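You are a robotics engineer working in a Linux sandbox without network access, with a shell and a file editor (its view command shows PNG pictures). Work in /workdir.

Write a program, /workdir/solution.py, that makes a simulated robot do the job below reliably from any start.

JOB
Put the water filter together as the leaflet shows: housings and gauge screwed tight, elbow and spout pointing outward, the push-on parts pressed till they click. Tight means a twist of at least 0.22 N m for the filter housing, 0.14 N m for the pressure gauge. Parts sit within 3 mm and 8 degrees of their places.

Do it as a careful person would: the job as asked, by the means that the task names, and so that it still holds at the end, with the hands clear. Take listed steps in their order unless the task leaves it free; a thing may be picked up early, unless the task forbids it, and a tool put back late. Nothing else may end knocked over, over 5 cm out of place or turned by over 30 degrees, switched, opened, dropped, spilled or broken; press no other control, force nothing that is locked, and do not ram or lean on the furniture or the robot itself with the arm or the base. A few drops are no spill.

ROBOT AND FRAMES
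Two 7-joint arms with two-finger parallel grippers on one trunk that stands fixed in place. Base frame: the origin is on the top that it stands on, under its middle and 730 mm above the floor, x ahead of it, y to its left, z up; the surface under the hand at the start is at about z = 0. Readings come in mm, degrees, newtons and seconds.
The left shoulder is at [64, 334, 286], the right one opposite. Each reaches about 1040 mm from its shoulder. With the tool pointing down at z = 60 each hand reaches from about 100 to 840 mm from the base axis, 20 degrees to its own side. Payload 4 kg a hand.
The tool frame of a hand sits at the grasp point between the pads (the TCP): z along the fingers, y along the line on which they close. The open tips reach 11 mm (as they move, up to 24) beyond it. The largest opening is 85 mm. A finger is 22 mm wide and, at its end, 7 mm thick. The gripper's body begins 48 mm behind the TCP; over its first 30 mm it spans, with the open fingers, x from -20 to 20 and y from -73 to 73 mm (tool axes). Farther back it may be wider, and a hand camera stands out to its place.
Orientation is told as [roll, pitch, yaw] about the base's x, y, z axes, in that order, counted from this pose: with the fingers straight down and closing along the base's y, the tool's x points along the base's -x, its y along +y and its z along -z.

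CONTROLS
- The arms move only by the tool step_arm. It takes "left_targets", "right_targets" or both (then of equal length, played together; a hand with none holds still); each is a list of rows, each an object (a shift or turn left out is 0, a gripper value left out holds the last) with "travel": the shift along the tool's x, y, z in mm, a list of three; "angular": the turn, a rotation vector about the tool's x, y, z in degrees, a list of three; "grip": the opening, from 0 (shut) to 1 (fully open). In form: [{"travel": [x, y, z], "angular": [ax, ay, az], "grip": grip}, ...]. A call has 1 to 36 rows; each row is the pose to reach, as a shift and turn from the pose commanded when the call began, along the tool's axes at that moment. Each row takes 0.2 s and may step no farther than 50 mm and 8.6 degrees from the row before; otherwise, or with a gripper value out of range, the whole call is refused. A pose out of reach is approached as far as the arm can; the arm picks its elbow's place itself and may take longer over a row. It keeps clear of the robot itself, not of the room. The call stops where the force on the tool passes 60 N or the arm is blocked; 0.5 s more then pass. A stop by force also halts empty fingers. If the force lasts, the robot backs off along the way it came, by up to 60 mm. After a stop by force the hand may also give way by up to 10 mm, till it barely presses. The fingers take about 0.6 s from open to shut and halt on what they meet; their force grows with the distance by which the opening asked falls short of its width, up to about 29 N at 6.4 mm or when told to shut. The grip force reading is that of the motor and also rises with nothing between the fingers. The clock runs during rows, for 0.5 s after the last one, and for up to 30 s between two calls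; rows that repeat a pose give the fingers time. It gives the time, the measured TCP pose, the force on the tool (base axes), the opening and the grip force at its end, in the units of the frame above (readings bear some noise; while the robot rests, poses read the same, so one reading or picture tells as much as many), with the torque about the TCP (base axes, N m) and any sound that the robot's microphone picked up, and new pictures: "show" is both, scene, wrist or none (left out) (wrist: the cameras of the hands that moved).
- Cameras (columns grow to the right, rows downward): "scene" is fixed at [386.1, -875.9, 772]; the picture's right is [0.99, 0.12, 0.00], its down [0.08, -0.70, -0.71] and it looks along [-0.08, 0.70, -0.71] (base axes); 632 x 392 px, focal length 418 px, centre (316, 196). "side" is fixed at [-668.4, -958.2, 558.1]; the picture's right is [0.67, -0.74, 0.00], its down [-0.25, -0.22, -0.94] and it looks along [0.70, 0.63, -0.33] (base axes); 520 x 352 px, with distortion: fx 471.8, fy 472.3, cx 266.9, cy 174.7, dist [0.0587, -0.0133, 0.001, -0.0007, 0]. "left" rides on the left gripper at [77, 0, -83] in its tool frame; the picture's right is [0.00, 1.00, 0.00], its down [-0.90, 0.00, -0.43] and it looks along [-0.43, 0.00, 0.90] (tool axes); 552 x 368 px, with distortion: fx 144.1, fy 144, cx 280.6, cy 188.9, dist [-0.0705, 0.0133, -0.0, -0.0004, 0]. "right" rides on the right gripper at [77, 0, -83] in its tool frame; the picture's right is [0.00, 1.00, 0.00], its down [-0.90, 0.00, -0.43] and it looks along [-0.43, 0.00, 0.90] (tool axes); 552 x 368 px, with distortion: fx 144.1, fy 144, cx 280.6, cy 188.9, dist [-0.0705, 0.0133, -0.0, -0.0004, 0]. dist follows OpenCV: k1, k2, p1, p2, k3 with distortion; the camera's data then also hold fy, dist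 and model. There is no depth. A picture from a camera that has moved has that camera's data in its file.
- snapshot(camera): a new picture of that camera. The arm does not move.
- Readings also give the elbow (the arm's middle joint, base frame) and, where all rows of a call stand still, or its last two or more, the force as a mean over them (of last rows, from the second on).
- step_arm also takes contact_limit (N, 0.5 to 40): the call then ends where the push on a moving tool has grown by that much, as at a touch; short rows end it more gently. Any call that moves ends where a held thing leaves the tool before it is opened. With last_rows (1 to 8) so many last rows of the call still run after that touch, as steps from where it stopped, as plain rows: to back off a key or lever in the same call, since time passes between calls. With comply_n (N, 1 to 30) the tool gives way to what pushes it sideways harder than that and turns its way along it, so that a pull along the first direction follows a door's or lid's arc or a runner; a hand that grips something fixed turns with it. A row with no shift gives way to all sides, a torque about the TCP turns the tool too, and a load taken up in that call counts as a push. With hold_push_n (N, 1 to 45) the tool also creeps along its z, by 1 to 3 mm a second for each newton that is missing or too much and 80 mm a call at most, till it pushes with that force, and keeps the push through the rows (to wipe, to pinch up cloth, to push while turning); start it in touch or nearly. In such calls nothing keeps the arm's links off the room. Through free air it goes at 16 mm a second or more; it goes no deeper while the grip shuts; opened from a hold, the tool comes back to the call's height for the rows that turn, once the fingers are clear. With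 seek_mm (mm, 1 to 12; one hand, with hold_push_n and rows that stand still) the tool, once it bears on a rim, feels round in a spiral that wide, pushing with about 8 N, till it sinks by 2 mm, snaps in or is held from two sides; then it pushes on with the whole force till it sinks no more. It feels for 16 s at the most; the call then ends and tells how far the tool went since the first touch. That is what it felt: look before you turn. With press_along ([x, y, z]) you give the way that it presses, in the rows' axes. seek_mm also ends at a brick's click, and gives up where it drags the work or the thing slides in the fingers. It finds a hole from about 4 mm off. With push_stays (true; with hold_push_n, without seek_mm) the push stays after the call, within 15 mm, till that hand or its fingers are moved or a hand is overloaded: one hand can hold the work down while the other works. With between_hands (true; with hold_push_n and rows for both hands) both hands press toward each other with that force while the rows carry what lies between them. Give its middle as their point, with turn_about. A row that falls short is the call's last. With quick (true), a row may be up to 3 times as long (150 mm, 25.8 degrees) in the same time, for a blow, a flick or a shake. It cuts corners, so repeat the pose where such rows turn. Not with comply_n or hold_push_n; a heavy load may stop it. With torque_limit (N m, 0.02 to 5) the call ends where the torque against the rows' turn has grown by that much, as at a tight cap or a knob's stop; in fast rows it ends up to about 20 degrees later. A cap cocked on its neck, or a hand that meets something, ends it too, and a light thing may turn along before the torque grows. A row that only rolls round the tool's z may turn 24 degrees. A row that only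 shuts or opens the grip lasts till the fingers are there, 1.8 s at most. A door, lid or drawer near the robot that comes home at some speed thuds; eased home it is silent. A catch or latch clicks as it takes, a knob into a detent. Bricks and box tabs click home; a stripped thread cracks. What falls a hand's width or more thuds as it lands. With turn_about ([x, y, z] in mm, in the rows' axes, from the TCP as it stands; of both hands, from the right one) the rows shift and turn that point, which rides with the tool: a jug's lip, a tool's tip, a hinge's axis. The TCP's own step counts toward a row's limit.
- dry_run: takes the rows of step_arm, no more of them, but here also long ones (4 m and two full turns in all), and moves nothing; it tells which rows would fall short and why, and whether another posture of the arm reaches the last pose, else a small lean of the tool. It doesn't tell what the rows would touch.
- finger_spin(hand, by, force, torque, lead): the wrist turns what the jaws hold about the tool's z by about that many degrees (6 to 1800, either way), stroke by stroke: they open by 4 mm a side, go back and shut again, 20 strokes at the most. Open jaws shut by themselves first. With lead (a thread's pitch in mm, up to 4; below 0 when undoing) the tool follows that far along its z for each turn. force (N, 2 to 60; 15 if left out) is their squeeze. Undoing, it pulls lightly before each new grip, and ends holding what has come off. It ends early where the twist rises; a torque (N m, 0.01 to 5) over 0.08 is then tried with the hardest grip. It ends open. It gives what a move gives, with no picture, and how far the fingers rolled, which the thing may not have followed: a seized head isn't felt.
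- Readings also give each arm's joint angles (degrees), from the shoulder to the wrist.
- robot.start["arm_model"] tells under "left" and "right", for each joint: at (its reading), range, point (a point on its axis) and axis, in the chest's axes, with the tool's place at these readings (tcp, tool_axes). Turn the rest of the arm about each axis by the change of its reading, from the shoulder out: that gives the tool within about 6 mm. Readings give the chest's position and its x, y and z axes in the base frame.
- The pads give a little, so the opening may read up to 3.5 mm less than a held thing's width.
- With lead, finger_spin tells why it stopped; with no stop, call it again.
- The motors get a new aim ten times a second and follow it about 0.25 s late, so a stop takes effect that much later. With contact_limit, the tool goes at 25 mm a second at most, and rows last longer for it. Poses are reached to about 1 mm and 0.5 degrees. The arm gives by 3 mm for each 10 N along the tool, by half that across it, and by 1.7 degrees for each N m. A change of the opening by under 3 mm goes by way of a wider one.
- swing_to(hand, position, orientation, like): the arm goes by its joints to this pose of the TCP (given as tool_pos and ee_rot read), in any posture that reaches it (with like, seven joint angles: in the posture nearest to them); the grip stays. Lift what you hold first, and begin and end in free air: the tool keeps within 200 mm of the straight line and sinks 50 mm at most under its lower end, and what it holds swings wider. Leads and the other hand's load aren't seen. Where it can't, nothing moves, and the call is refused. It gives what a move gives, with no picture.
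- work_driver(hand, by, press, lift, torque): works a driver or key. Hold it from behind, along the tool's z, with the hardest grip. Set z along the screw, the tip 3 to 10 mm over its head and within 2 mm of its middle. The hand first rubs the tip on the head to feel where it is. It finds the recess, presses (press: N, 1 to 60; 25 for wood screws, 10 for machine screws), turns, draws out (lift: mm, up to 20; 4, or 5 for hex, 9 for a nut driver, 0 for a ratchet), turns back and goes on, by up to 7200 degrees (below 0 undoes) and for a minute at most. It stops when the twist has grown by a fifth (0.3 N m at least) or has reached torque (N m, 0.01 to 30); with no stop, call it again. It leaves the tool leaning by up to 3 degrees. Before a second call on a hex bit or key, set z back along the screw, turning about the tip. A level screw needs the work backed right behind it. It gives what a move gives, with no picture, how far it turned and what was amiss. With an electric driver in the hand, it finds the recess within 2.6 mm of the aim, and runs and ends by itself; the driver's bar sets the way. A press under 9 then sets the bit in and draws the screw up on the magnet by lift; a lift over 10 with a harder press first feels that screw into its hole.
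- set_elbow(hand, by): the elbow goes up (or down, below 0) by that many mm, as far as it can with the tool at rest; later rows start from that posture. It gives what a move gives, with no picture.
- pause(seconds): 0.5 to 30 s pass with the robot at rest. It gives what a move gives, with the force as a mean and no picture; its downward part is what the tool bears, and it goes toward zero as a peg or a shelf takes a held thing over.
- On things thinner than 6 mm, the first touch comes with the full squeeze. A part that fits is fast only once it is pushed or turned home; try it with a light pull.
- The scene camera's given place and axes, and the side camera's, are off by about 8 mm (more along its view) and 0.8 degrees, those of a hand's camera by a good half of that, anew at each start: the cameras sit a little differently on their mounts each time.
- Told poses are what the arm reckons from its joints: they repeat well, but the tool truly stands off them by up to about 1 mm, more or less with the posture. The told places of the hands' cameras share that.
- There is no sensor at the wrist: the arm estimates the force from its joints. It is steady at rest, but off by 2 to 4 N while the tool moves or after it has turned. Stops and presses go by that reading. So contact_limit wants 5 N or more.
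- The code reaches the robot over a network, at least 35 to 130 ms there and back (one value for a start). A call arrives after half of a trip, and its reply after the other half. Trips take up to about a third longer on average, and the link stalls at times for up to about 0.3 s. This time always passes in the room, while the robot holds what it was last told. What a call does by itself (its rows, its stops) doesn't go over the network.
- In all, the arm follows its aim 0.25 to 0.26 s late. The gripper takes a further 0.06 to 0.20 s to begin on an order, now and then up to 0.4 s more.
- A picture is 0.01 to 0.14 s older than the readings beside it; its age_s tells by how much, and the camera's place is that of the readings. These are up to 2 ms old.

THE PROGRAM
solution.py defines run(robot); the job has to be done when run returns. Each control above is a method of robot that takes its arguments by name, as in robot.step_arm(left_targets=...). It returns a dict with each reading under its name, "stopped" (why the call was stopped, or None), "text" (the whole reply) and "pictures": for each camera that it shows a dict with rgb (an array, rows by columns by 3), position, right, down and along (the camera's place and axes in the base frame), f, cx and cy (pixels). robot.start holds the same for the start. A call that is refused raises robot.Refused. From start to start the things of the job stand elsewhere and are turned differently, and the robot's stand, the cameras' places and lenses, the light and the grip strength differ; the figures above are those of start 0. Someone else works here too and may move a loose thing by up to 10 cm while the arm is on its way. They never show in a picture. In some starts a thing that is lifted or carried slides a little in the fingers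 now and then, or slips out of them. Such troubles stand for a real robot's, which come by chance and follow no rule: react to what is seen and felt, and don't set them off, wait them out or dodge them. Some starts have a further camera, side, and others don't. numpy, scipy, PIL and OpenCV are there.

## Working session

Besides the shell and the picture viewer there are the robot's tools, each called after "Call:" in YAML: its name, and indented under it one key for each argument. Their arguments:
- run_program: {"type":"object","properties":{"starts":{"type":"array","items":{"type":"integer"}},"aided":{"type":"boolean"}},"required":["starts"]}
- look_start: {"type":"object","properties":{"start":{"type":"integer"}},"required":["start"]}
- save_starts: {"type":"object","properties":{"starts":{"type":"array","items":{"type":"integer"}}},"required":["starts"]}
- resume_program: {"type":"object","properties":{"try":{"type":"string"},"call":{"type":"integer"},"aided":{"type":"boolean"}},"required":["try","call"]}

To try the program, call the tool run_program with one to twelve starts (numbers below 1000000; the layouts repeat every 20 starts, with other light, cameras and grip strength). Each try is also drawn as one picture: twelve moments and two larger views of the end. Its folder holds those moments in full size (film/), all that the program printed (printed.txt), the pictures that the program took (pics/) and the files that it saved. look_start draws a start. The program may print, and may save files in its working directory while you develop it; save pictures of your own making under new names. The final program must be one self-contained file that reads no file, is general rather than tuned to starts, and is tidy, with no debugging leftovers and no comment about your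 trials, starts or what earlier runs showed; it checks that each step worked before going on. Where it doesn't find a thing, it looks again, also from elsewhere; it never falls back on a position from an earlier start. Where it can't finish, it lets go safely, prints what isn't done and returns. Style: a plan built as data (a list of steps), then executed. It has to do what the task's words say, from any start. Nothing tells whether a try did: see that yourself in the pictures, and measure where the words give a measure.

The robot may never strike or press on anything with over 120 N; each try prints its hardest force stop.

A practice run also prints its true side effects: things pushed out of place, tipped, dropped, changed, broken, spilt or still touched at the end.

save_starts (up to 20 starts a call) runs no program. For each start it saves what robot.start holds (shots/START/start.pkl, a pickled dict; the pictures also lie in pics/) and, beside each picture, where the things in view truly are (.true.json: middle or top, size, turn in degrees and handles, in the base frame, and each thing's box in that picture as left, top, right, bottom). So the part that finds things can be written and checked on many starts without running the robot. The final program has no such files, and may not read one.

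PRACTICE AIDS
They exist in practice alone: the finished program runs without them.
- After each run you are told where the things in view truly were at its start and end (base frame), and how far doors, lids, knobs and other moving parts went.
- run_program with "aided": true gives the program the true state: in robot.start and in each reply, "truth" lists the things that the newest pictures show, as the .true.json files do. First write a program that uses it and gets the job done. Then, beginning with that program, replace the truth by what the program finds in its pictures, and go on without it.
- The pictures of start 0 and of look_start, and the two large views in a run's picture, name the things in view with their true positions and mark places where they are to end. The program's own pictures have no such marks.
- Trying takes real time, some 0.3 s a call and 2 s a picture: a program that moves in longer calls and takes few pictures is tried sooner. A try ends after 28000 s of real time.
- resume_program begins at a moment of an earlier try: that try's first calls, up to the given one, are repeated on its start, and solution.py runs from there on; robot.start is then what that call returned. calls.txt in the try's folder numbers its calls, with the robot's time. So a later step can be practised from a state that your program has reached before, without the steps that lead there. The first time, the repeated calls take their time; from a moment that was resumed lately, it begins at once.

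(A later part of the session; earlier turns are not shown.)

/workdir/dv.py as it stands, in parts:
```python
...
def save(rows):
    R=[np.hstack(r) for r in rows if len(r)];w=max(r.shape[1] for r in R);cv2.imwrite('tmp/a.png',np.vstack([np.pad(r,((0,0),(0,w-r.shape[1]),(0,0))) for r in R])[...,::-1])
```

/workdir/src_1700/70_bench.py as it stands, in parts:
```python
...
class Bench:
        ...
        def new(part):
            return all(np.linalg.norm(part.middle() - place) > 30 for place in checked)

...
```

View /tmp/last0.png

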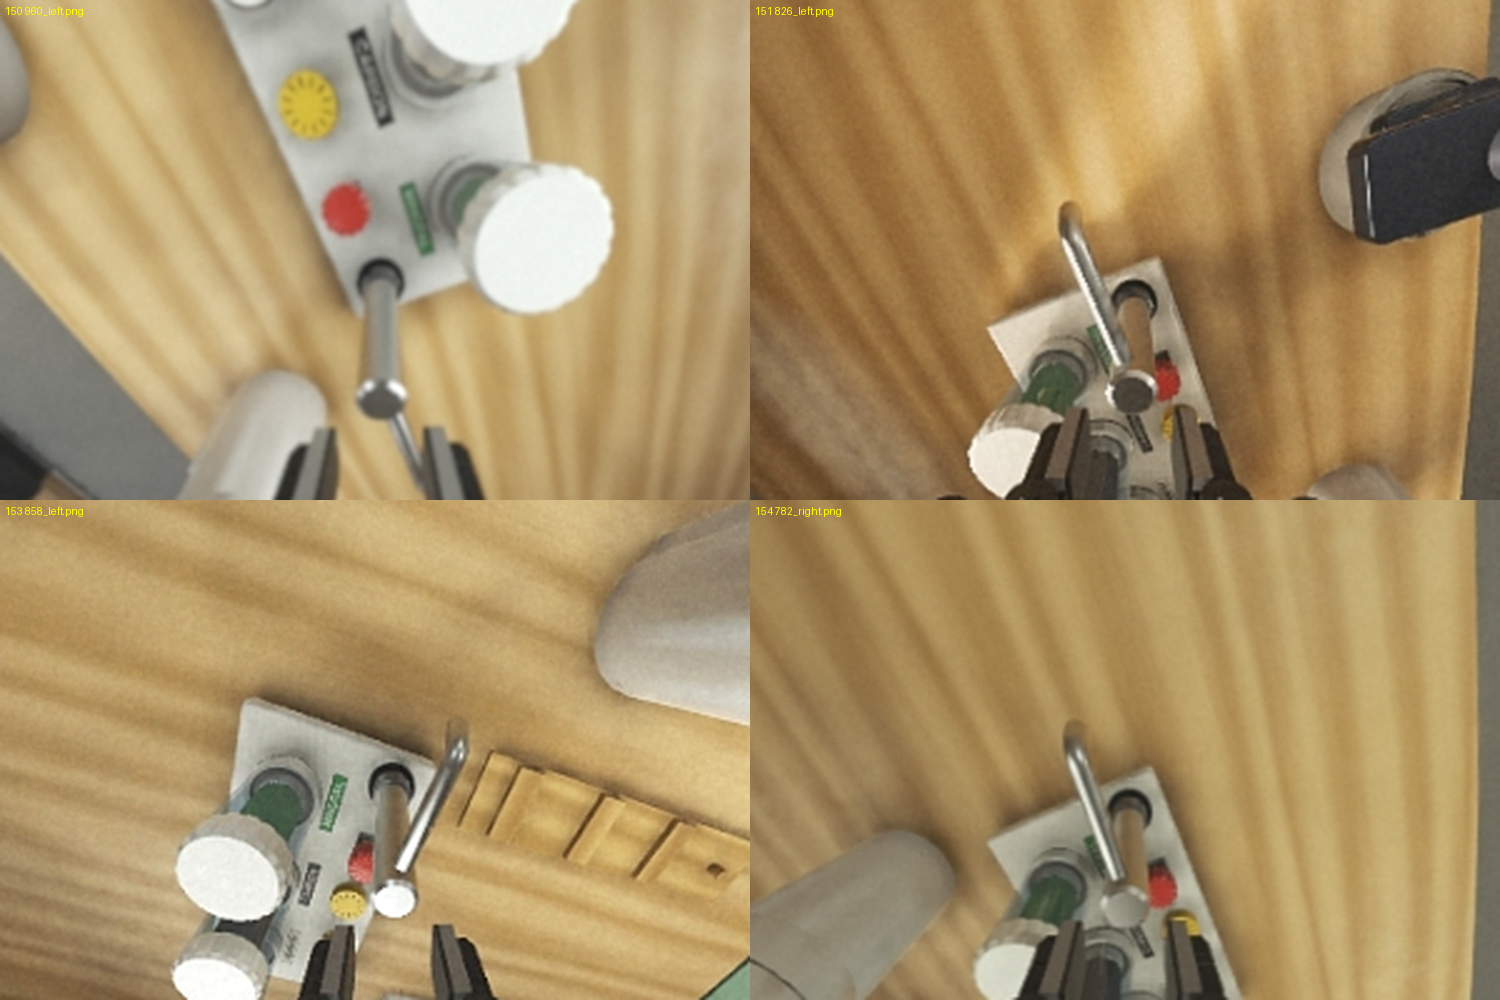

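View /tmp/last1.png

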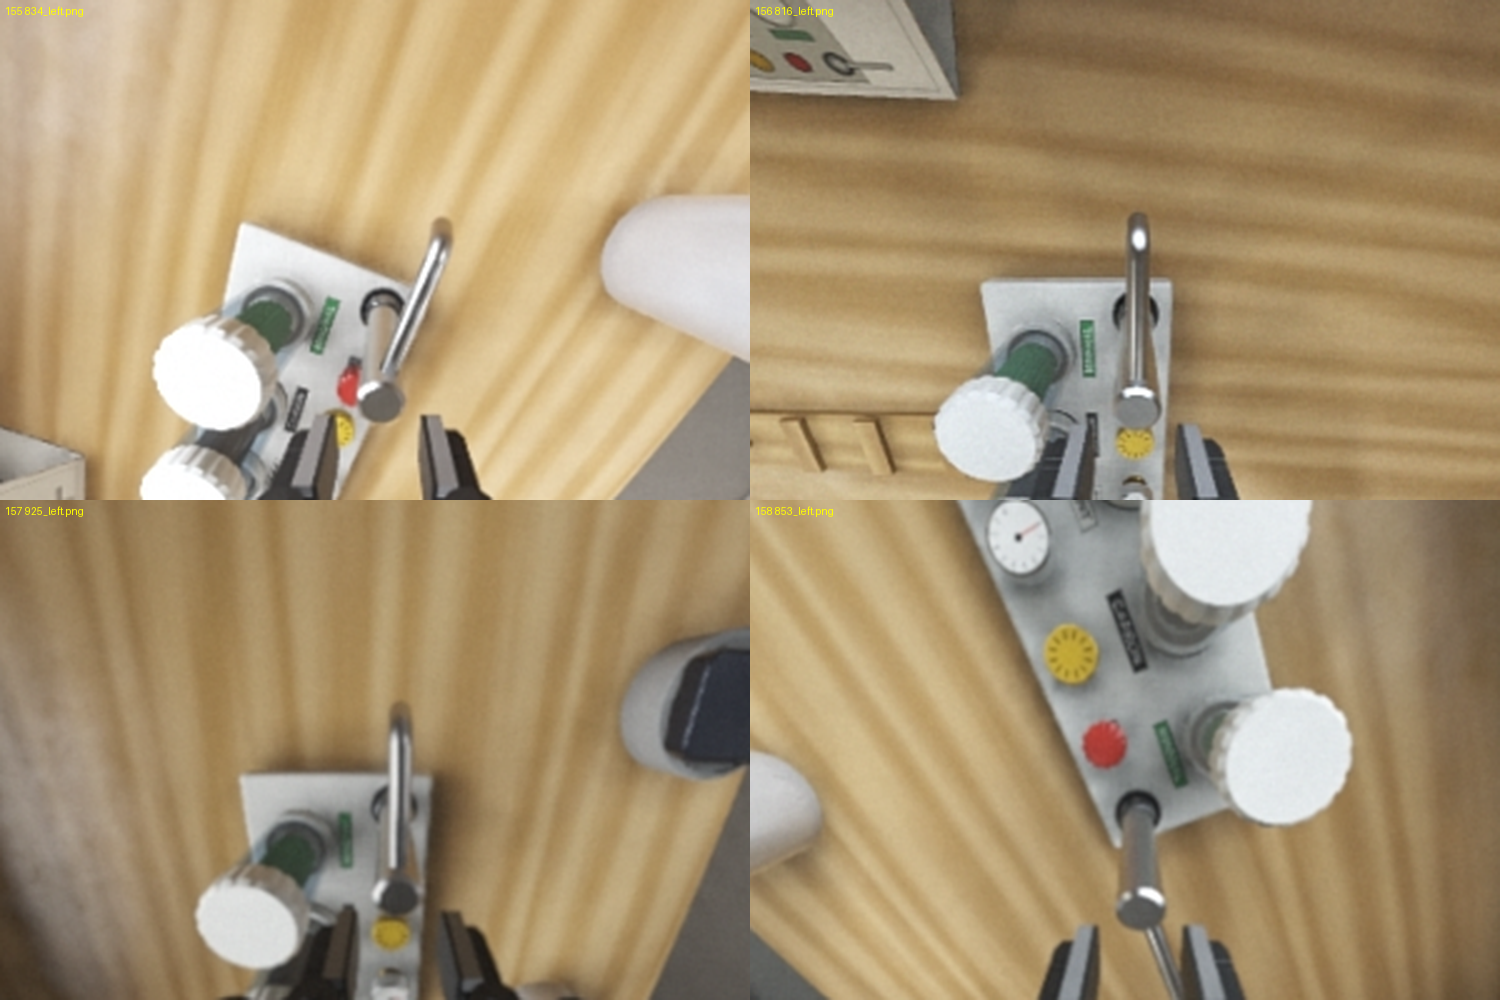

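View /tmp/last2.png

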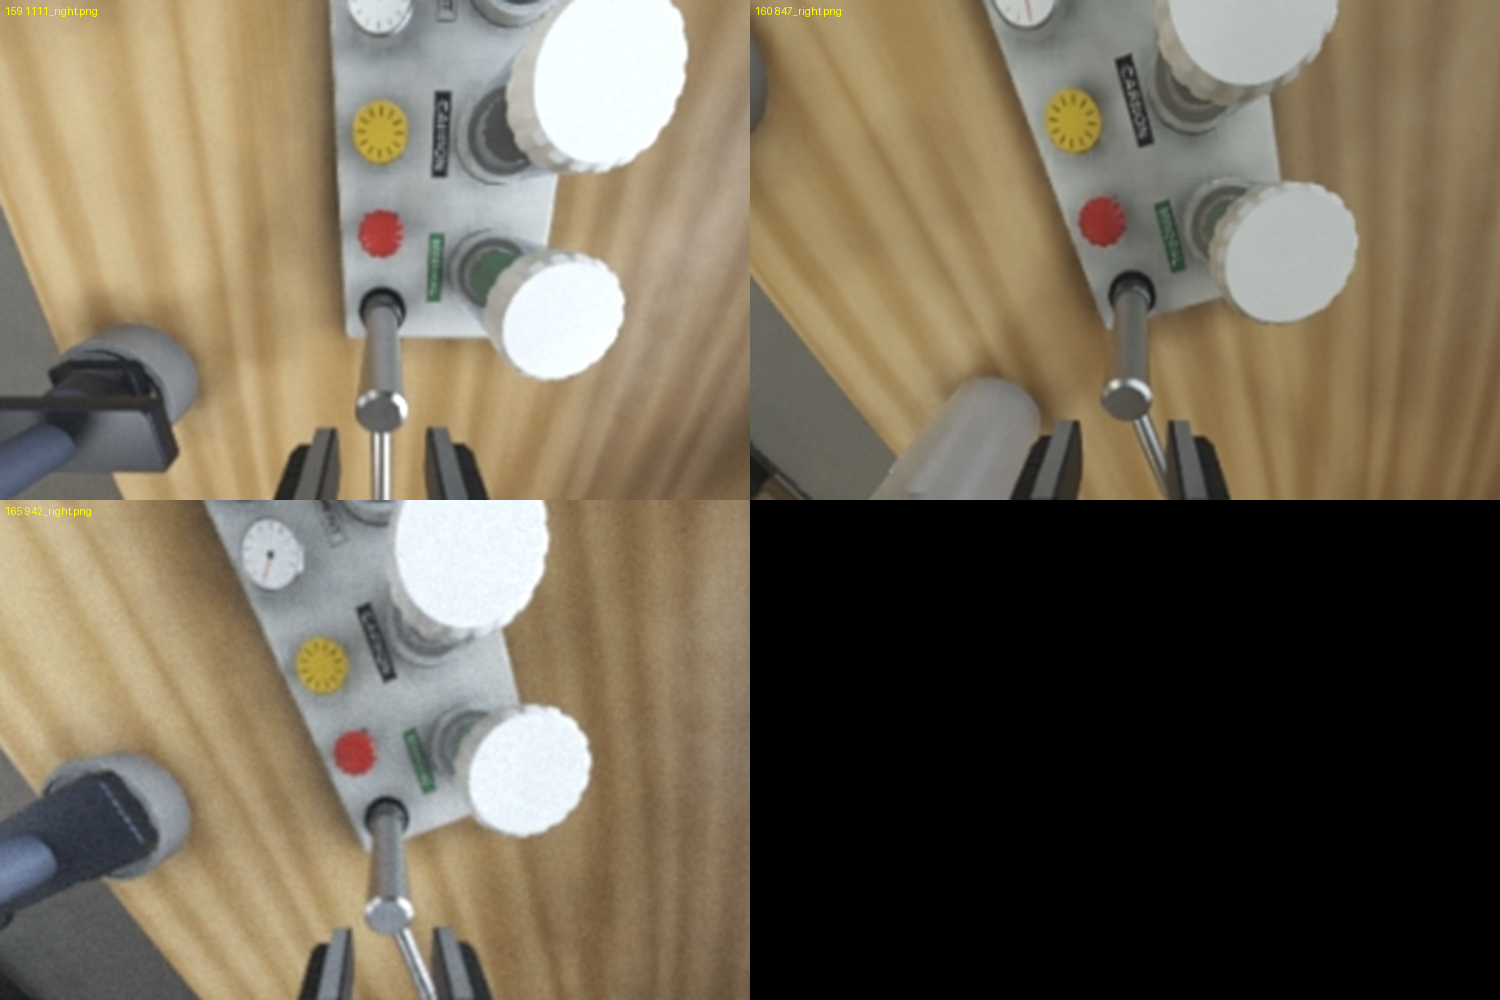

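```bash
cd /workdir; cat > /tmp/ends.py <<'EOF'
from PIL import Image, ImageDraw
import glob
S=[150,151,152,153,154,155,156,157,158,159,160,165]
for s in S[:1]:
    f=sorted(glob.glob(f'runs/039_start{s}/film/*.png'))[-1]
    print(Image.open(f).size)
W=Image.new('RGB',(1920,1440))
fs=sorted(glob.glob('runs/039_start152/film/*.png'))
for i,f in enumerate(fs[:9]):
    im=Image.open(f).convert('RGB'); w,h=im.size
    im=im.crop((int(w*.25),int(h*.45),int(w*.7),h)).resize((640,480),Image.LANCZOS)
    ImageDraw.Draw(im).text((5,5),f,fill='yellow')
    W.paste(im,((i%3)*640,(i//3)*480))
W.save('/tmp/f152.png')
EOF
python /tmp/ends.py; ls runs/039_start152/pics/*.png | xargs -n1 basename | sort -n | tr '\n' ' '; cat src/80_work.py | head -330
```

```text
(640, 400)
000_left.png 000_right.png 000_scene.png 000_side.png 004_right.png 007_right.png 010_right.png 018_left.png 021_left.png 024_left.png 027_left.png 030_left.png 032_left.png 035_left.png 041_left.png 050_left.png 052_left.png 056_left.png 061_left.png 071_left.png 080_left.png 083_left.png 085_left.png 088_left.png 093_left.png 095_left.png 105_left.png 108_left.png 111_left.png 114_left.png 118_left.png 120_left.png 130_left.png 135_left.png 137_left.png 140_left.png 146_left.png 148_left.png 158_left.png 161_left.png 163_left.png 167_left.png 172_left.png 174_left.png 182_left.png 185_left.png 187_left.png 190_left.png 195_left.png 197_left.png 204_left.png 209_left.png 211_left.png 214_left.png 219_left.png 222_left.png 227_left.png 231_left.png 236_left.png 240_left.png 242_left.png 256_left.png 260_left.png 265_left.png 269_left.png 273_left.png 275_left.png 289_left.png 293_left.png 297_left.png 302_left.png 306_left.png 308_left.png 314_left.png 320_left.png 324_left.png 326_left.png 329_left.png 334_left.png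 338_left.png 341_left.png 344_left.png 346_left.png 352_left.png 360_left.png 364_left.png 368_left.png 372_left.png 374_left.png 376_left.png 379_left.png 384_left.png 386_left.png 447_left.png 450_left.png 452_left.png 455_left.png 459_left.png 462_left.png 469_left.png 473_left.png 475_left.png 478_left.png 483_left.png 485_left.png 492_left.png 495_left.png 497_left.png 508_left.png 512_left.png 516_left.png 521_left.png 524_left.png 526_left.png 528_left.png 531_left.png 537_left.png 539_left.png 546_left.png 548_left.png 550_left.png 553_left.png 558_left.png 560_left.png 596_left.png 598_left.png 601_left.png 606_left.png 608_left.png 669_left.png 671_left.png 674_left.png 678_left.png 680_left.png 740_left.png 742_left.png 745_left.png 749_left.png 751_left.png 763_left.png 771_right.png 773_right.png 776_right.png 781_right.png 794_left.png 796_left.png 799_left.png 804_left.png 806_left.png 835_left.png 839_left.png 842_left.png 845_left.png 849_left.png 851_left.png 858_left.png 863_left.png 865_left.png 868_left.png 874_left.png 876_left.png 1009_left.png 1011_left.png 1014_left.png 1019_left.png 1021_left.png 1035_left.png 1039_left.png 1041_left.png 1044_left.png 1048_left.png 1050_left.png 1065_left.png 1069_left.png 1071_left.png 1074_left.png 1078_left.png 1080_left.png 1110_left.png 1112_left.png 1114_left.png 1116_left.png 1119_left.png 1121_left.png 1123_left.png 1124_left.png 1126_left.png 1128_left.png 1131_left.png 1136_left.png 1141_left.png 1144_left.png 1145_left.png 1147_left.png 1150_left.png 1152_left.png 1157_left.png 1162_left.png 1165_left.png 1166_left.png 1169_left.png 1171_left.png 1173_left.png 1178_left.png 1182_left.png 1185_left.png 1186_left.png 1188_left.png 1190_left.png 1193_left.png 1198_left.png 1202_left.png 1204_left.png 1205_left.png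 1207_left.png 1209_left.png 1211_left.png 1215_left.png 1216_left.png 1218_left.png 1220_left.png 1222_left.png 1226_left.png 1229_left.png 1231_left.png # ---------------------------------------------------------------- handling the parts

OPEN_TO_TAKE, OPEN_TO_LEAVE = 16, 8     # how much wider than a part the fingers open
SPOTS = sorted(lattice(range(-3, 4), range(-3, 4)).reshape(-1, 2) @ ((0.8, 0), (0.4, 0.7)), key=np.linalg.norm)[:37]


def opening(kind, turning):
    """How far the fingers open on a part that is in place; they need more room to swing back round it."""
    return kind.width / 4 if turning else OPEN_TO_LEAVE


def resting_poses(kind, point, grasps):
    """The poses in which a part can be put down at a point, upright or on its side, each with the grasps for it."""
    for yaw in range(0, 360, 60) if kind.period else (0,):
        yield shift(*point) @ turn(z=yaw), grasps
    for grasp in grasps:
        if abs(grasp.lean) > 70:
            outward = np.degrees(np.arctan2(*(point - grasp.hand.shoulder)[1::-1]))
            on_its_side = BODIES[kind].at_rest(87) @ turn(z=180 * (grasp.lean > 0) - grasp.twist)
            yield shift(*point) @ turn(z=outward) @ on_its_side, [grasp]


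def stopover(bench, kind, source, target=None, avoid=()):
    """A free spot on which to put a part, from which it can be taken on to the target: (cost, grasp, pose)."""
    table = bench.table
    shapes = [*bench.rack, *bench.felt, bench.plate(), *avoid, *(one for part in bench.loose for one in part.bulk())]
    room = np.min([table.clearance(shapes), table.clearance(FIXTURES) - 50, table.margin() - 20], 0)
    merit = np.minimum(room, 110) - 0.05 * table.distance(bench.base[:3, 3])
    for ways in filter(None, (source, target)):
        best = min(ways, key=lambda grasp: ways[grasp].cost)
        handy, weight = (660, 1.5) if best.lean in SIDE_LEANS else (450, 0.5)
        merit -= weight * np.maximum(abs(table.distance(best.hand.shoulder) - handy) - 130, 0)
    merit[(room < kind.radius + 25) | ~bench.area()] = -np.inf
    found = [(np.inf, None, None)]
    for count in range(16 * bool(source)):
        if not np.isfinite(merit.max()) or count >= (3 if kind.period else 8) and min(way[0] for way in found) < 60:
            break
        point = table.grid.reshape(-1, 3)[merit.argmax()]
        merit[table.distance(point) < 70] = -np.inf
        for pose, grasps in resting_poses(kind, point, list(source)):
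            part = Part(kind, pose)
            cost, grasp = best_grasp(source, bench.approaches(part, OPEN_TO_TAKE, grasps=grasps))
            if part.lying():
                cost += 100
            elif grasp and target:
                cost += min(best_grasp(bench.approaches(part, OPEN_TO_TAKE, grasps=list(target)), target)[0], 60)
            found.append((cost, grasp, pose))
    return min(found, key=lambda way: way[0])


def choose(bench, step):
    """The part to take for a step, the grasp and its spin, and where to stand it first if it needs a new grip.

    The grasp is None if the hands cannot get at any such part.
    """
    if not any(part.kind is step.kind for part in bench.loose):
        bench.find_missing()
    sources = {part: bench.approaches(part, OPEN_TO_TAKE) for part in bench.loose if part.kind is step.kind}
    if not sources:
        raise DeadEnd(f"no {step.kind.name} was found")
    turning = bool(step.thread)
    target = bench.approaches(Part(step.kind, step.pose(bench.base)), opening(step.kind, turning), turning)
    if not target:
        raise Trouble(f"the place of the {step.kind.name} is out of reach")
    if step.frail:
        lean = max(min(abs(grasp.lean) for grasp in target), 8)
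        target = {grasp: way for grasp, way in target.items() if abs(grasp.lean) <= lean}
    routes = [(*best_grasp(source, target), None, part) for part, source in sources.items()]
    if min(route[0] for route in routes) > min(way.cost for way in target.values()) + 10:
        routes += [(*stopover(bench, step.kind, source, target), part) for part, source in sources.items() if source]
    _, grasp, stand, part = min(routes, key=lambda route: route[0])
    return part, grasp, grasp and sources[part][grasp].spin, stand


def take(bench, part, grasp, spin):
    """Picks a part up.  It is looked at all the way down; if it has moved, this gives up and returns False."""
    hand, kind = grasp.hand, part.kind
    just_above = (2 * kind.radius if part.lying() else kind.height - kind.grip) + 15

    def tool(above=0):
        on_part = grasp.tool(part, spin)
        return shift(*above * way_out(on_part)) @ on_part

    def still_there(view, any_heading=True):
        if bench.follow(part, view, any_heading):
            return True
        hand.in_vain += [tool()] * (part not in bench.loose)
        return False

    bench.send(hand, tool(CLEAR_HEIGHT - part.pose[2, 3]))
    overview = hand.look()
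    bench.table.take_in(overview)
    if not (bench.unchanged(overview, part.pose) and still_there(overview)):
        return False
    hand.move(tool(just_above), width=kind.width + OPEN_TO_TAKE)
    hand.check_at(tool(just_above))
    if not still_there(hand.look()):
        return False
    hand.move(tool(just_above - 10))
    aim = tool()
    hand.move(aim, pace=5, contact_limit=10)
    if not (part.lying() or still_there(hand.look(), any_heading=False)):
        return False
    if part.lying() and hand.pose[2, 3] > aim[2, 3] + 8:
        fingers = carry(hand.pose, np.outer((1, -1), (0, hand.width / 2 + 12, 0)))
        outer = max(fingers, key=lambda finger: np.linalg.norm(finger - bench.base[:3, 3]))
        bench.felt.append(Cylinder(14, 0, hand.tips()[2] + 3, shift(*outer[:2])))
    hand.check_at(aim)
    hand.grip(0)
    if kind is VALVE:       # the pads square it
        part.pose[:3, :3] = (hand.pose @ inverse(tool()) @ part.pose)[:3, :3]
    hand.held, hand.grasp = Part(kind, inverse(hand.pose) @ part.pose @ turn(z=spin)), grasp
    hand.held.pose[1, 3] = 0
    hand.last_held = hand.pose
    if not hand.holds_well():
        hand.in_vain.append(tool())
        let_go(hand)
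        hand.rise()
        bench.find_again([part], hand.look())
        return False
    bench.loose.remove(part)
    for station in carry(bench.base, [(*station, 0) for station in STATIONS]):
        if part.lying() and clearance(part.bulk(), station[None])[0] < 30:      # out from under a cap's brim
            hand.move(shift(*20 * unit(part.middle() - station)) @ hand.pose, pace=5)
    hand.rise()
    return True


def measure_load(hand, view):
    """Measures how the held part sits in the fingers.  A ring swings between the pads, and other parts may slide."""
    kind, pose = hand.held.kind, hand.held.pose
    level = tool_pose(carry(hand.pose, (0, 0, tip_reach(kind.width) - 8)), heading(hand.pose))
    pivot = inverse(hand.pose) @ level

    def trial(slide, spread=(1, 0.5, 0.1, 0, 0.1, 3 * bool(kind.arm)), reaches=(3, 2, 2)):
        def moved(p):
            return pivot @ nudge(p) @ shift(z=slide) @ inverse(pivot) @ pose

        p, support = align([view], kind.shapes, lambda p, _: inverse(view.camera.mount) @ moved(p), spread, reaches)
        return support - 0.015 * p[0] ** 2 - 0.11 * bool(slide), moved(p)

    if kind is RING:
        _, hand.held.pose = trial(0, (4, 0.5, 4, 0, 4, 0), (9, 7, 5, 4, 3, 2, 2))
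    elif kind is GAUGE:     # its double rim would pass for a slide
        _, hand.held.pose = trial(0)
    else:
        _, hand.held.pose = max(map(trial, (0, 3, 5, 7, 9, 11)), key=lambda found: found[0])


def bring(bench, hand, pose, turning=False):
    """Carries the held part high above a pose; returns its approach."""
    kind = hand.held.kind
    way = bench.approaches(Part(kind, pose), opening(kind, turning), turning, [hand.grasp]).get(hand.grasp)
    if not way:
        raise Trouble(f"there is no room to put the {kind.name} down")
    bench.send(hand, shift(z=CLEAR_HEIGHT - pose[2, 3]) @ pose @ turn(z=way.spin) @ inverse(hand.held.pose))
    return way


def let_go(hand):
    kind, hand.released, hand.held = hand.held.kind, (hand.pose, hand.held), None
    hand.grip(max(kind.width, hand.width) + OPEN_TO_LEAVE)
    if hand.grasp.lean in SIDE_LEANS:
        hand.move(hand.pose @ shift(z=-kind.radius - 35), pace=10)
    hand.lift(kind.height - kind.grip + 25, pace=15)


def take_back(hand):
    """Grips the part that was let go last in the same way again."""
    tool, held = hand.released
    hand.move(shift(z=25) @ tool, width=held.kind.width + OPEN_TO_LEAVE)
    hand.move(tool, pace=5, contact_limit=10)
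    hand.held = held
    hand.grip(0)


def stand_down(bench, hand, pose):
    """Puts the held part on the table.  One that may roll, or may be the wrong way up, is looked at anew."""
    part = Part(hand.held.kind, pose @ turn(z=bring(bench, hand, pose).spin))
    if not part.lying():
        measure_load(hand, hand.look())
    tool = part.pose @ inverse(hand.held.pose)
    hand.move(shift(z=12) @ tool, pace=20 if hand.grasp.lean in SIDE_LEANS else 45)
    if np.linalg.norm((hand.pose - tool)[:3, 3] - 12 * UP) > 6:
        bench.felt.append(Cylinder(40, 0, 100, upright(pose)))
        raise Trouble(f"the {part.kind.name} cannot be put down here")
    hand.lift(-18, pace=2, contact_limit=6)
    let_go(hand)
    bench.loose.append(part)
    if part.lying() or hand.grasp.lean in SIDE_LEANS and part.kind in (CAP, MARKER, KNOB):
        bench.find_again([part], hand.look())


def aim_offset(bench, hand, step, view):
    """How far a view shows the aim to be off, by what a part goes on or by the spout's far-off foot."""
    below = [part for part in bench.parts()[len(bench.loose):] if apart(part.pose, step.pose(bench.base)) < 1]
    if step.kind is SPOUT:
        load = hand.load()
        seen, support = fit([view], SPOUT.shapes[:1], load, (2, 0.4, 0, 0, 0, 0), (3, 2, 2), [(SPOUT.shapes[2:], load)])
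        return (load - seen)[:3, 3] * (1, 1, 0) * (support > 0.4)
    if step.kind is RING:
        shapes, pose = SOCKET, step.pose(bench.base, 0)
    elif step.kind is CAP:
        shapes, pose = below[-1].kind.shapes[1:], below[-1].pose
    else:
        return np.zeros(3)
    others = bench.screens(Part(step.kind, pose)) + [(BODIES[CAP].shapes, hand.load())] * (step.kind is CAP)
    seen, support = fit([view], shapes, pose, (2, 2, 0, 0, 0, 0), (3, 2, 2), others)
    return (seen - pose)[:3, 3] * (support > 0.4)


def line_up(bench, hand, step):
    """Brings the held part just above its place on the base, by sight; returns the approach."""
    for _ in range(3):
        way = bring(bench, hand, step.pose(bench.base), bool(step.thread))
        if not hand.holds_well():
            break
        for above in (15, 4, 4, 4):
            view = hand.look()
            measure_load(hand, view)
            if not bench.follow_base(view, hand):
                break
            if above == 15 and not bench.intact(step.port, view):
                raise Trouble(f"what the {step.kind.name} goes on has been knocked off")
            bias = step.bias * (1 + max(hand.grasp.lean, 0) ** 2 / 600) * turn(z=heading(hand.pose))[:3, 0]
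            aim = shift(*(bias + aim_offset(bench, hand, step, view))) @ step.pose(bench.base, step.mouth + above)
            close = above < 15 and apart(hand.load(), aim) < 2.5
            tool = aim @ turn(z=way.spin) @ inverse(hand.held.pose)
            hand.move(tool)
            hand.check_at(tool)
            if close:
                return way
    raise Trouble(f"the {step.kind.name} could not be lined up")


def peck(hand, aim):
    """A part that has caught on a rim is lifted and set down at ever new spots round the aim, till it sinks."""
    caught = hand.pose[2, 3]
    for spot in SPOTS:
        hand.lift(5)
        hand.move(shift(*spot, caught + 1.5 - aim[2, 3]) @ aim)
        hand.move(shift(*spot, caught - 3.5 - aim[2, 3]) @ aim, pace=2)
        if hand.pose[2, 3] < caught - 1.7:
            return True
        caught = hand.pose[2, 3]
    return False


def put_on(hand, step):
    """Lowers the held part to its seat or to the start of its thread; on a frail part it stops short of the seat."""
    hand.sounds.clear()
    aim = hand.pose
    rest = step.seat + (step.thread[0] * step.thread[1] if step.thread else 5 * step.frail)
    end = aim[2, 3] - min(hand.load()[2, 3] - rest, hand.tips()[2] - PLATE)
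    slack = 3.6 if step.swings else np.clip(step.mouth - rest - 5, 3.3, 8)      # it may have slid in the fingers
    for _ in range(4):
        hand.lift(end - 1.5 - hand.pose[2, 3], pace=1.5 if step.frail else 3, contact_limit=6)
        if not step.frail:
            hand.press(7)
        if hand.pose[2, 3] < end + slack:
            return
        if not peck(hand, aim):
            break
    raise Trouble(f"the {step.kind.name} does not go on")


def ease_over(hand, step):
    """A ring that is pressed on its socket's rim swings up between the pads, so it is tried lightly till it is past.

    Its far side is hidden from the camera and is given more room.
    """
    aim, gap = hand.pose @ shift(-0.8), hand.load()[2, 3] - step.mouth
    for spot in SPOTS[:19]:
        hand.move(shift(*spot, 2.5 - gap) @ aim)
        hand.move(shift(*spot, -4 - gap) @ aim, pace=1, contact_limit=5)
        if hand.load()[2, 3] < step.mouth - 2.8:
            return
        hand.lift(7)
    raise Trouble(f"the {step.kind.name} does not go on")


def press_till_click(hand, travel):
    """Goes down in small steps, so that the push ends with the click."""
    before = len(hand.sounds)
    for _ in range(travel):
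        hand.lift(-1)
        if hand.sounds[before:]:
            break
    hand.lift(travel + 5)


def tap(hand, top):
    """Presses on a point with the edge of the shut fingers."""
    hand.grip(0)
    if tilt(hand.pose @ FINGERS_DOWN) < 3:
        hand.move(max(hand.pose @ turn(y=5), hand.pose @ turn(y=-5), key=hand.reaches))
    hand.move(shift(*(top + 3 * UP - hand.tips())) @ hand.pose, pace=10)
    press_till_click(hand, 11)


def fit_gently(bench, hand, step):
    """Drops a part onto a frail one and taps it home.

    A frail part that has unlatched does not latch again under its load, so that is lifted off and used to press it.
    """
    held = hand.held
    for _ in range(6):
        line_up(bench, hand, step)
        put_on(hand, step)
        seated = shift(z=step.seat - hand.load()[2, 3]) @ hand.pose
        hand.sounds = " ".join(hand.sounds).replace("pop snap", "").split()     # it latched again at once
        if hand.sounds != ["pop"]:
            let_go(hand)
        for _ in range(2):
            if hand.sounds.count("pop") == hand.sounds.count("snap"):
                tap(hand, carry(seated @ held.pose, step.kind.height * UP))
        if "snap" in hand.sounds:
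            if hand.sounds.count("pop") >= hand.sounds.count("snap"):
                print(f"Not done: the part under the {step.kind.name} has unlatched.")
            return
        if not hand.held:
            hand.released = seated, held
            take_back(hand)
        hand.lift(step.mouth + 6 - hand.load()[2, 3], pace=3)
        for height in (step.mouth + 6, step.mouth + 2):
            hand.move(shift(z=height - step.seat) @ seated @ shift(y=8))
        press_till_click(hand, 9)
    raise Trouble(f"the {step.kind.name} does not click home")
```

View /tmp/f152.png

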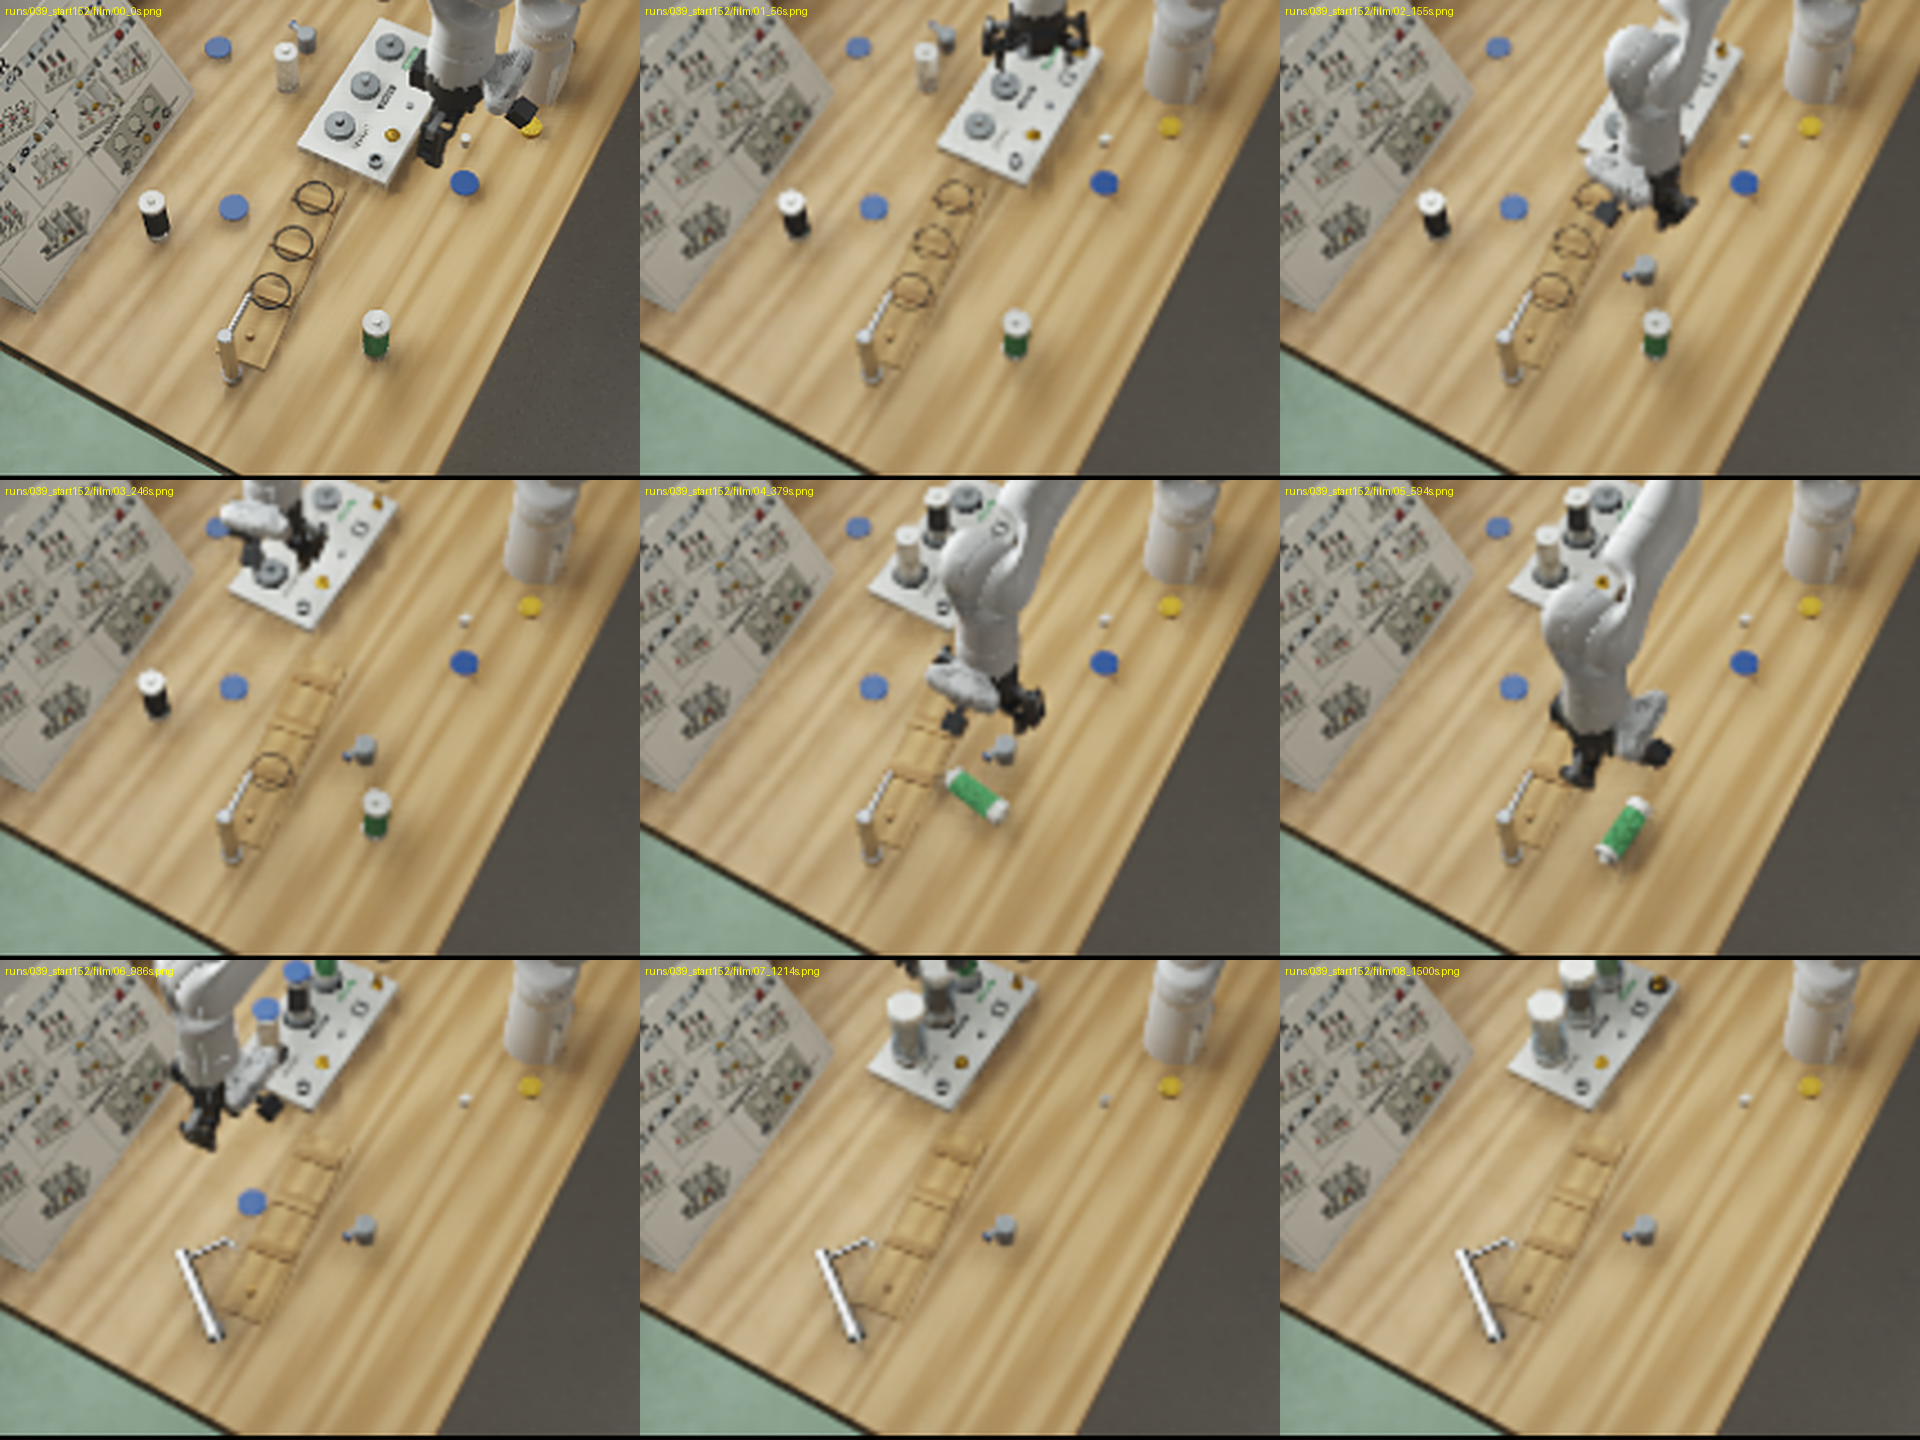

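```bash
cd /workdir; cat > /tmp/ends.py <<'EOF'
from PIL import Image, ImageDraw
import glob, numpy as np
S=[150,151,152,153,154,155,156,157,158,159,160,165]
W=Image.new('RGB',(2000,1500))
for i,s in enumerate(S):
    f=sorted(glob.glob(f'runs/039_start{s}/film/*.png'))[-1]
    im=Image.open(f).convert('RGB')
    a=np.asarray(Image.open(f'runs/039_start{s}/film.png').convert('RGB'))[600:1000,:640].astype(int)
    m=(a[...,0]>230)&(a[...,1]<60)&(a[...,2]>230)
    ys,xs=np.nonzero(m)
    cx,cy=((xs.min()+xs.max())//2,(ys.min()+ys.max())//2) if len(xs) else (320,200)
    im=im.crop((cx-62,cy-62,cx+63,cy+63)).resize((500,500),Image.LANCZOS)
    ImageDraw.Draw(im).text((5,5),str(s),fill='red')
    W.paste(im,((i%4)*500,(i//4)*500))
W.save('/tmp/ends.png')
EOF
python /tmp/ends.py; sed -n 330,530p src/80_work.py
```

```text
def click_home(hand, step):
    for force in (12, 20):
        if hand.sounds[-1:] != ["snap"]:
            hand.press(force)
    if hand.sounds[-1:] != ["snap"]:
        raise Trouble(f"the {step.kind.name} does not click home")
    top = carry(hand.load(), step.kind.height * UP)
    let_go(hand)
    for _ in range(3):
        if "pop" in hand.sounds:
            hand.sounds.clear()
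            tap(hand, top)


def stroke(hand, held, angle, sink, **options):
    """Turns the hand clockwise about a part's axis while it sinks; returns how far it turned, and if it was stopped."""
    start = hand.pose
    down, about, pace = -held.pose[:3, 2], held.pose[:3, 3], 8
    if tilt(held.pose @ FINGERS_DOWN) < 2:
        down, about, pace = UP, np.zeros(3), 16 if angle > 0 else 24
    rows = [{"travel": (k * sink * down).tolist(), "angular": (k * angle * down).tolist()}
            for k in np.linspace(0, 1, int(abs(angle) / pace) + 2)[1:]]
    stopped = hand.play(rows, turn_about=about.tolist(), **options)["stopped"]
    return angle / 2 + wrap(heading(start) - heading(hand.pose) - angle / 2), bool(stopped)


def screw_tight(hand, step, sweep):
    """Turns the held part down its thread, stroke by stroke.

    Returns True when the twist stops the hand twice running, and False when the fingers have turned well beyond
    the thread's end: they slip on a part only when it is tighter than need be.
    """
    pitch, turns, torque = step.thread
    held, first = hand.held, hand.pose
    total, stops = 0, 0
    while total < 360 * (turns + 2.5):
        turned, stopped = stroke(hand, held, sweep, pitch * sweep / 360, torque_limit=torque)
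        total += turned
        stops = stops * (turned < 30) + 1 if stopped else 0
        if stops >= 2 and total > 360 * turns - 300:
            return True
        if stops == 6:
            break
        hand.held = None
        hand.grip(step.kind.width + opening(step.kind, True))
        if stopped and turned < sweep - 35:
            turned = 0
        stroke(hand, held, -turned, 0)
        hand.move(shift(z=-pitch * min(total / 360, turns)) @ first)
        hand.held = held
        hand.grip(0)
    return False


def check_seated(bench, hand, step):
    """Looks at a part that has been let go; one that stands proud or askew is taken back."""
    kind, view, others = step.kind, hand.look(), bench.screens() + [(BASE, bench.base)]
    tool, held = hand.released
    home = shift(*(tool @ held.pose)[:2, 3], step.seat) @ turn(z=heading(step.pose(bench.base)))
    spread = (1, 1, 5, 6 * step.swings, 6 * step.swings, 4 * bool(kind.arm))
    fits = [fit([view], kind.shapes, shift(z=rise) @ home, spread, others=others) for rise in (0, 9)]
    pose, support = fits[fits[1][1] > fits[0][1] + 0.1]
    if 0 < support < 0.2:
        raise Trouble(f"the {kind.name} is not on its place")
    proud, askew = pose[2, 3] - step.seat, abs(wrap(heading(pose) - heading(home)))
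    if support > 0.45 and (proud > (1.8 if step.swings else 4.5) or askew > 7):
        take_back(hand)
        raise Trouble(f"the {kind.name} does not sit right")


def screw_on(bench, hand, step):
    way = line_up(bench, hand, step)
    put_on(hand, step)
    try:
        tight = screw_tight(hand, step, way.sweep)
        let_go(hand)
        if not tight:
            check_seated(bench, hand, step)
    except Dropped:
        raise
    except (Trouble, bench.robot.Refused) as trouble:
        hand.held = None
        hand.grip(step.kind.width + OPEN_TO_LEAVE)
        raise DeadEnd(trouble) from trouble


def move_aside(bench, part, avoid):
    """Stands a part elsewhere, away from some shapes; returns False if there is no way to."""
    source = bench.approaches(part, OPEN_TO_TAKE)
    _, grasp, stand = stopover(bench, part.kind, source, avoid=avoid)
    if grasp and take(bench, part, grasp, source[grasp].spin):
        stand_down(bench, grasp.hand, stand)
    return bool(grasp)


def shoves(bench, part):
    """Ways to push a part towards more room, to roll it there, or to pinch it off centre and drag it there.

    Each is (merit, manner, hand, the tool's first pose, its opening, its travel).
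    """
    kind, obstacles, middle, axis = part.kind, bench.obstacles(part), part.middle(), part.pose[:3, 2]
    foot = middle * (1, 1, 0) + (3 + (BODIES[kind].lowest(part.pose) if part.lying() else part.pose[2, 3])) * UP
    core = np.array([shape.place[:3, 3] for shape in part.bulk()]) * (1, 1, 0) + foot * UP
    for angle in range(0, 360, 15):
        bearing = angle + np.degrees(np.arctan2(axis[1], axis[0]))
        way = turn(z=bearing)[:3, 0]
        gain = min(clearance(obstacles, core + 20 * way)) - min(clearance(obstacles, core))
        if gain <= 2:
            continue
        behind = kind.radius + abs(way @ axis) * max(kind.height / 2 - kind.radius, 0) + 18
        moves = [("push", foot - behind * way, 0, 45 * way)]
        if kind.height < 50:
            width = max(kind.height, kind.width) + OPEN_TO_TAKE
            moves += [("drag", foot + off * way, width, 35 * way) for off in (3, 7)]
        elif angle % 180 == 90 and abs(tilt(part.pose) - 90) < 20 and not kind.arm:
            moves = [("roll", middle + kind.radius * (0.9 * UP - 0.35 * way), 0, 1.4 * kind.radius * way)]
        for move, hand, yaw, lean in product(moves, bench.sighted, range(0, 360, 45), (0, 20, -20, 35, -35)):
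            manner, start, width, travel = move
            tool = tool_pose(start + abs(lean) / 5.3 * UP, bearing + yaw, lean) @ shift(z=-tip_reach(0))
            path = np.array([0 * UP, travel, *np.outer((30, 60, 90, 170), way_out(tool))])
            if not (width and yaw % 180) and all(hand.reaches(shift(*offset) @ tool) for offset in path):
                room = min(clearance(obstacles, np.vstack(carry(tool, hand_points(width)) + path[:, None])))
                merit = gain + min(room, 4 if width else 10) + 6 * (yaw % 180 == 0) + 5 * (manner == "roll")
                if room > 1.5:
                    yield merit - abs(lean) / 6 - abs(hand.stance(tool)[2]) / 90, manner, hand, tool, width, travel


def shove(bench, part):
    """Moves a part that cannot topple a little way over the table; returns False if there is no way to."""
    options = list(shoves(bench, part)) if part.lying() or part.kind.height < 50 else []
    if not options:
        return False
    _, manner, hand, tool, width, travel = max(options, key=lambda option: option[0])
    rolls = manner == "roll"
    bench.send(hand, shift(*170 * way_out(tool)) @ tool)
    if bench.follow(part, hand.look()):
        hand.move(shift(*(8 if rolls else 45) * way_out(tool)) @ tool, pace=25, width=width)
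        hand.move(shift(z=-5 * rolls) @ tool, pace=2, contact_limit=6)
        if rolls:
            hand.move(shift(*travel) @ hand.pose, pace=2, hold_push_n=6, press_along=(-hand.pose[2, :3]).tolist())
        else:
            hand.grip(0)
            hand.move(shift(*travel) @ hand.pose, pace=3, contact_limit=10)
            hand.grip(width)
        hand.move(shift(*10 * way_out(hand.pose)) @ hand.pose, pace=2)
        hand.rise()
        hand.grip(85)
        bench.find_again([part], hand.look())
    return True


def set_free(bench, part):
    """Makes room round a part that the hands cannot get at."""
    def gap(other):
        return clearance(part.bulk(), other.middle()[None] * (1, 1, 0))[0] - other.kind.radius

    neighbours = sorted((other for other in bench.loose if other is not part), key=gap)
    around = [Cylinder(part.kind.height / 2 + 50, 0, 1, shift(*part.middle()[:2]))]
    if not (any(move_aside(bench, other, around) for other in neighbours if gap(other) < 20)
            or any(shove(bench, other) for other in [part] + neighbours if gap(other) < 20)
            or any(move_aside(bench, other, around) for other in neighbours if gap(other) < 30 + other.kind.height)):
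        bench.loose.remove(part)
        raise Trouble(f"the {part.kind.name} is out of reach")


def fetch(bench, step):
    """Takes a part for a step, with a new grip on the way if need be; returns the hand that has it."""
    for _ in range(12):
        part, grasp, spin, stand = choose(bench, step)
        misses = sum(apart(pose, shift(*part.middle())) < 30 for hand in bench.hands for pose in hand.in_vain)
        if not grasp:
            set_free(bench, part)
        elif misses % 3 == 2 and shove(bench, part):
            continue
        elif take(bench, part, grasp, spin):
            if stand is None:
                return grasp.hand
            stand_down(bench, grasp.hand, stand)
    raise Trouble(f"the {step.kind.name} could not be picked up")


def fit_part(bench, hand, step):
    if step.frail:
        fit_gently(bench, hand, step)
    elif step.thread:
        screw_on(bench, hand, step)
        return
    else:
        line_up(bench, hand, step)
        if step.swings:
            ease_over(hand, step)
        put_on(hand, step)
        if step.clicks:
            click_home(hand, step)
        else:
            hand.press(3)
            let_go(hand)
    check_seated(bench, hand, step)
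```

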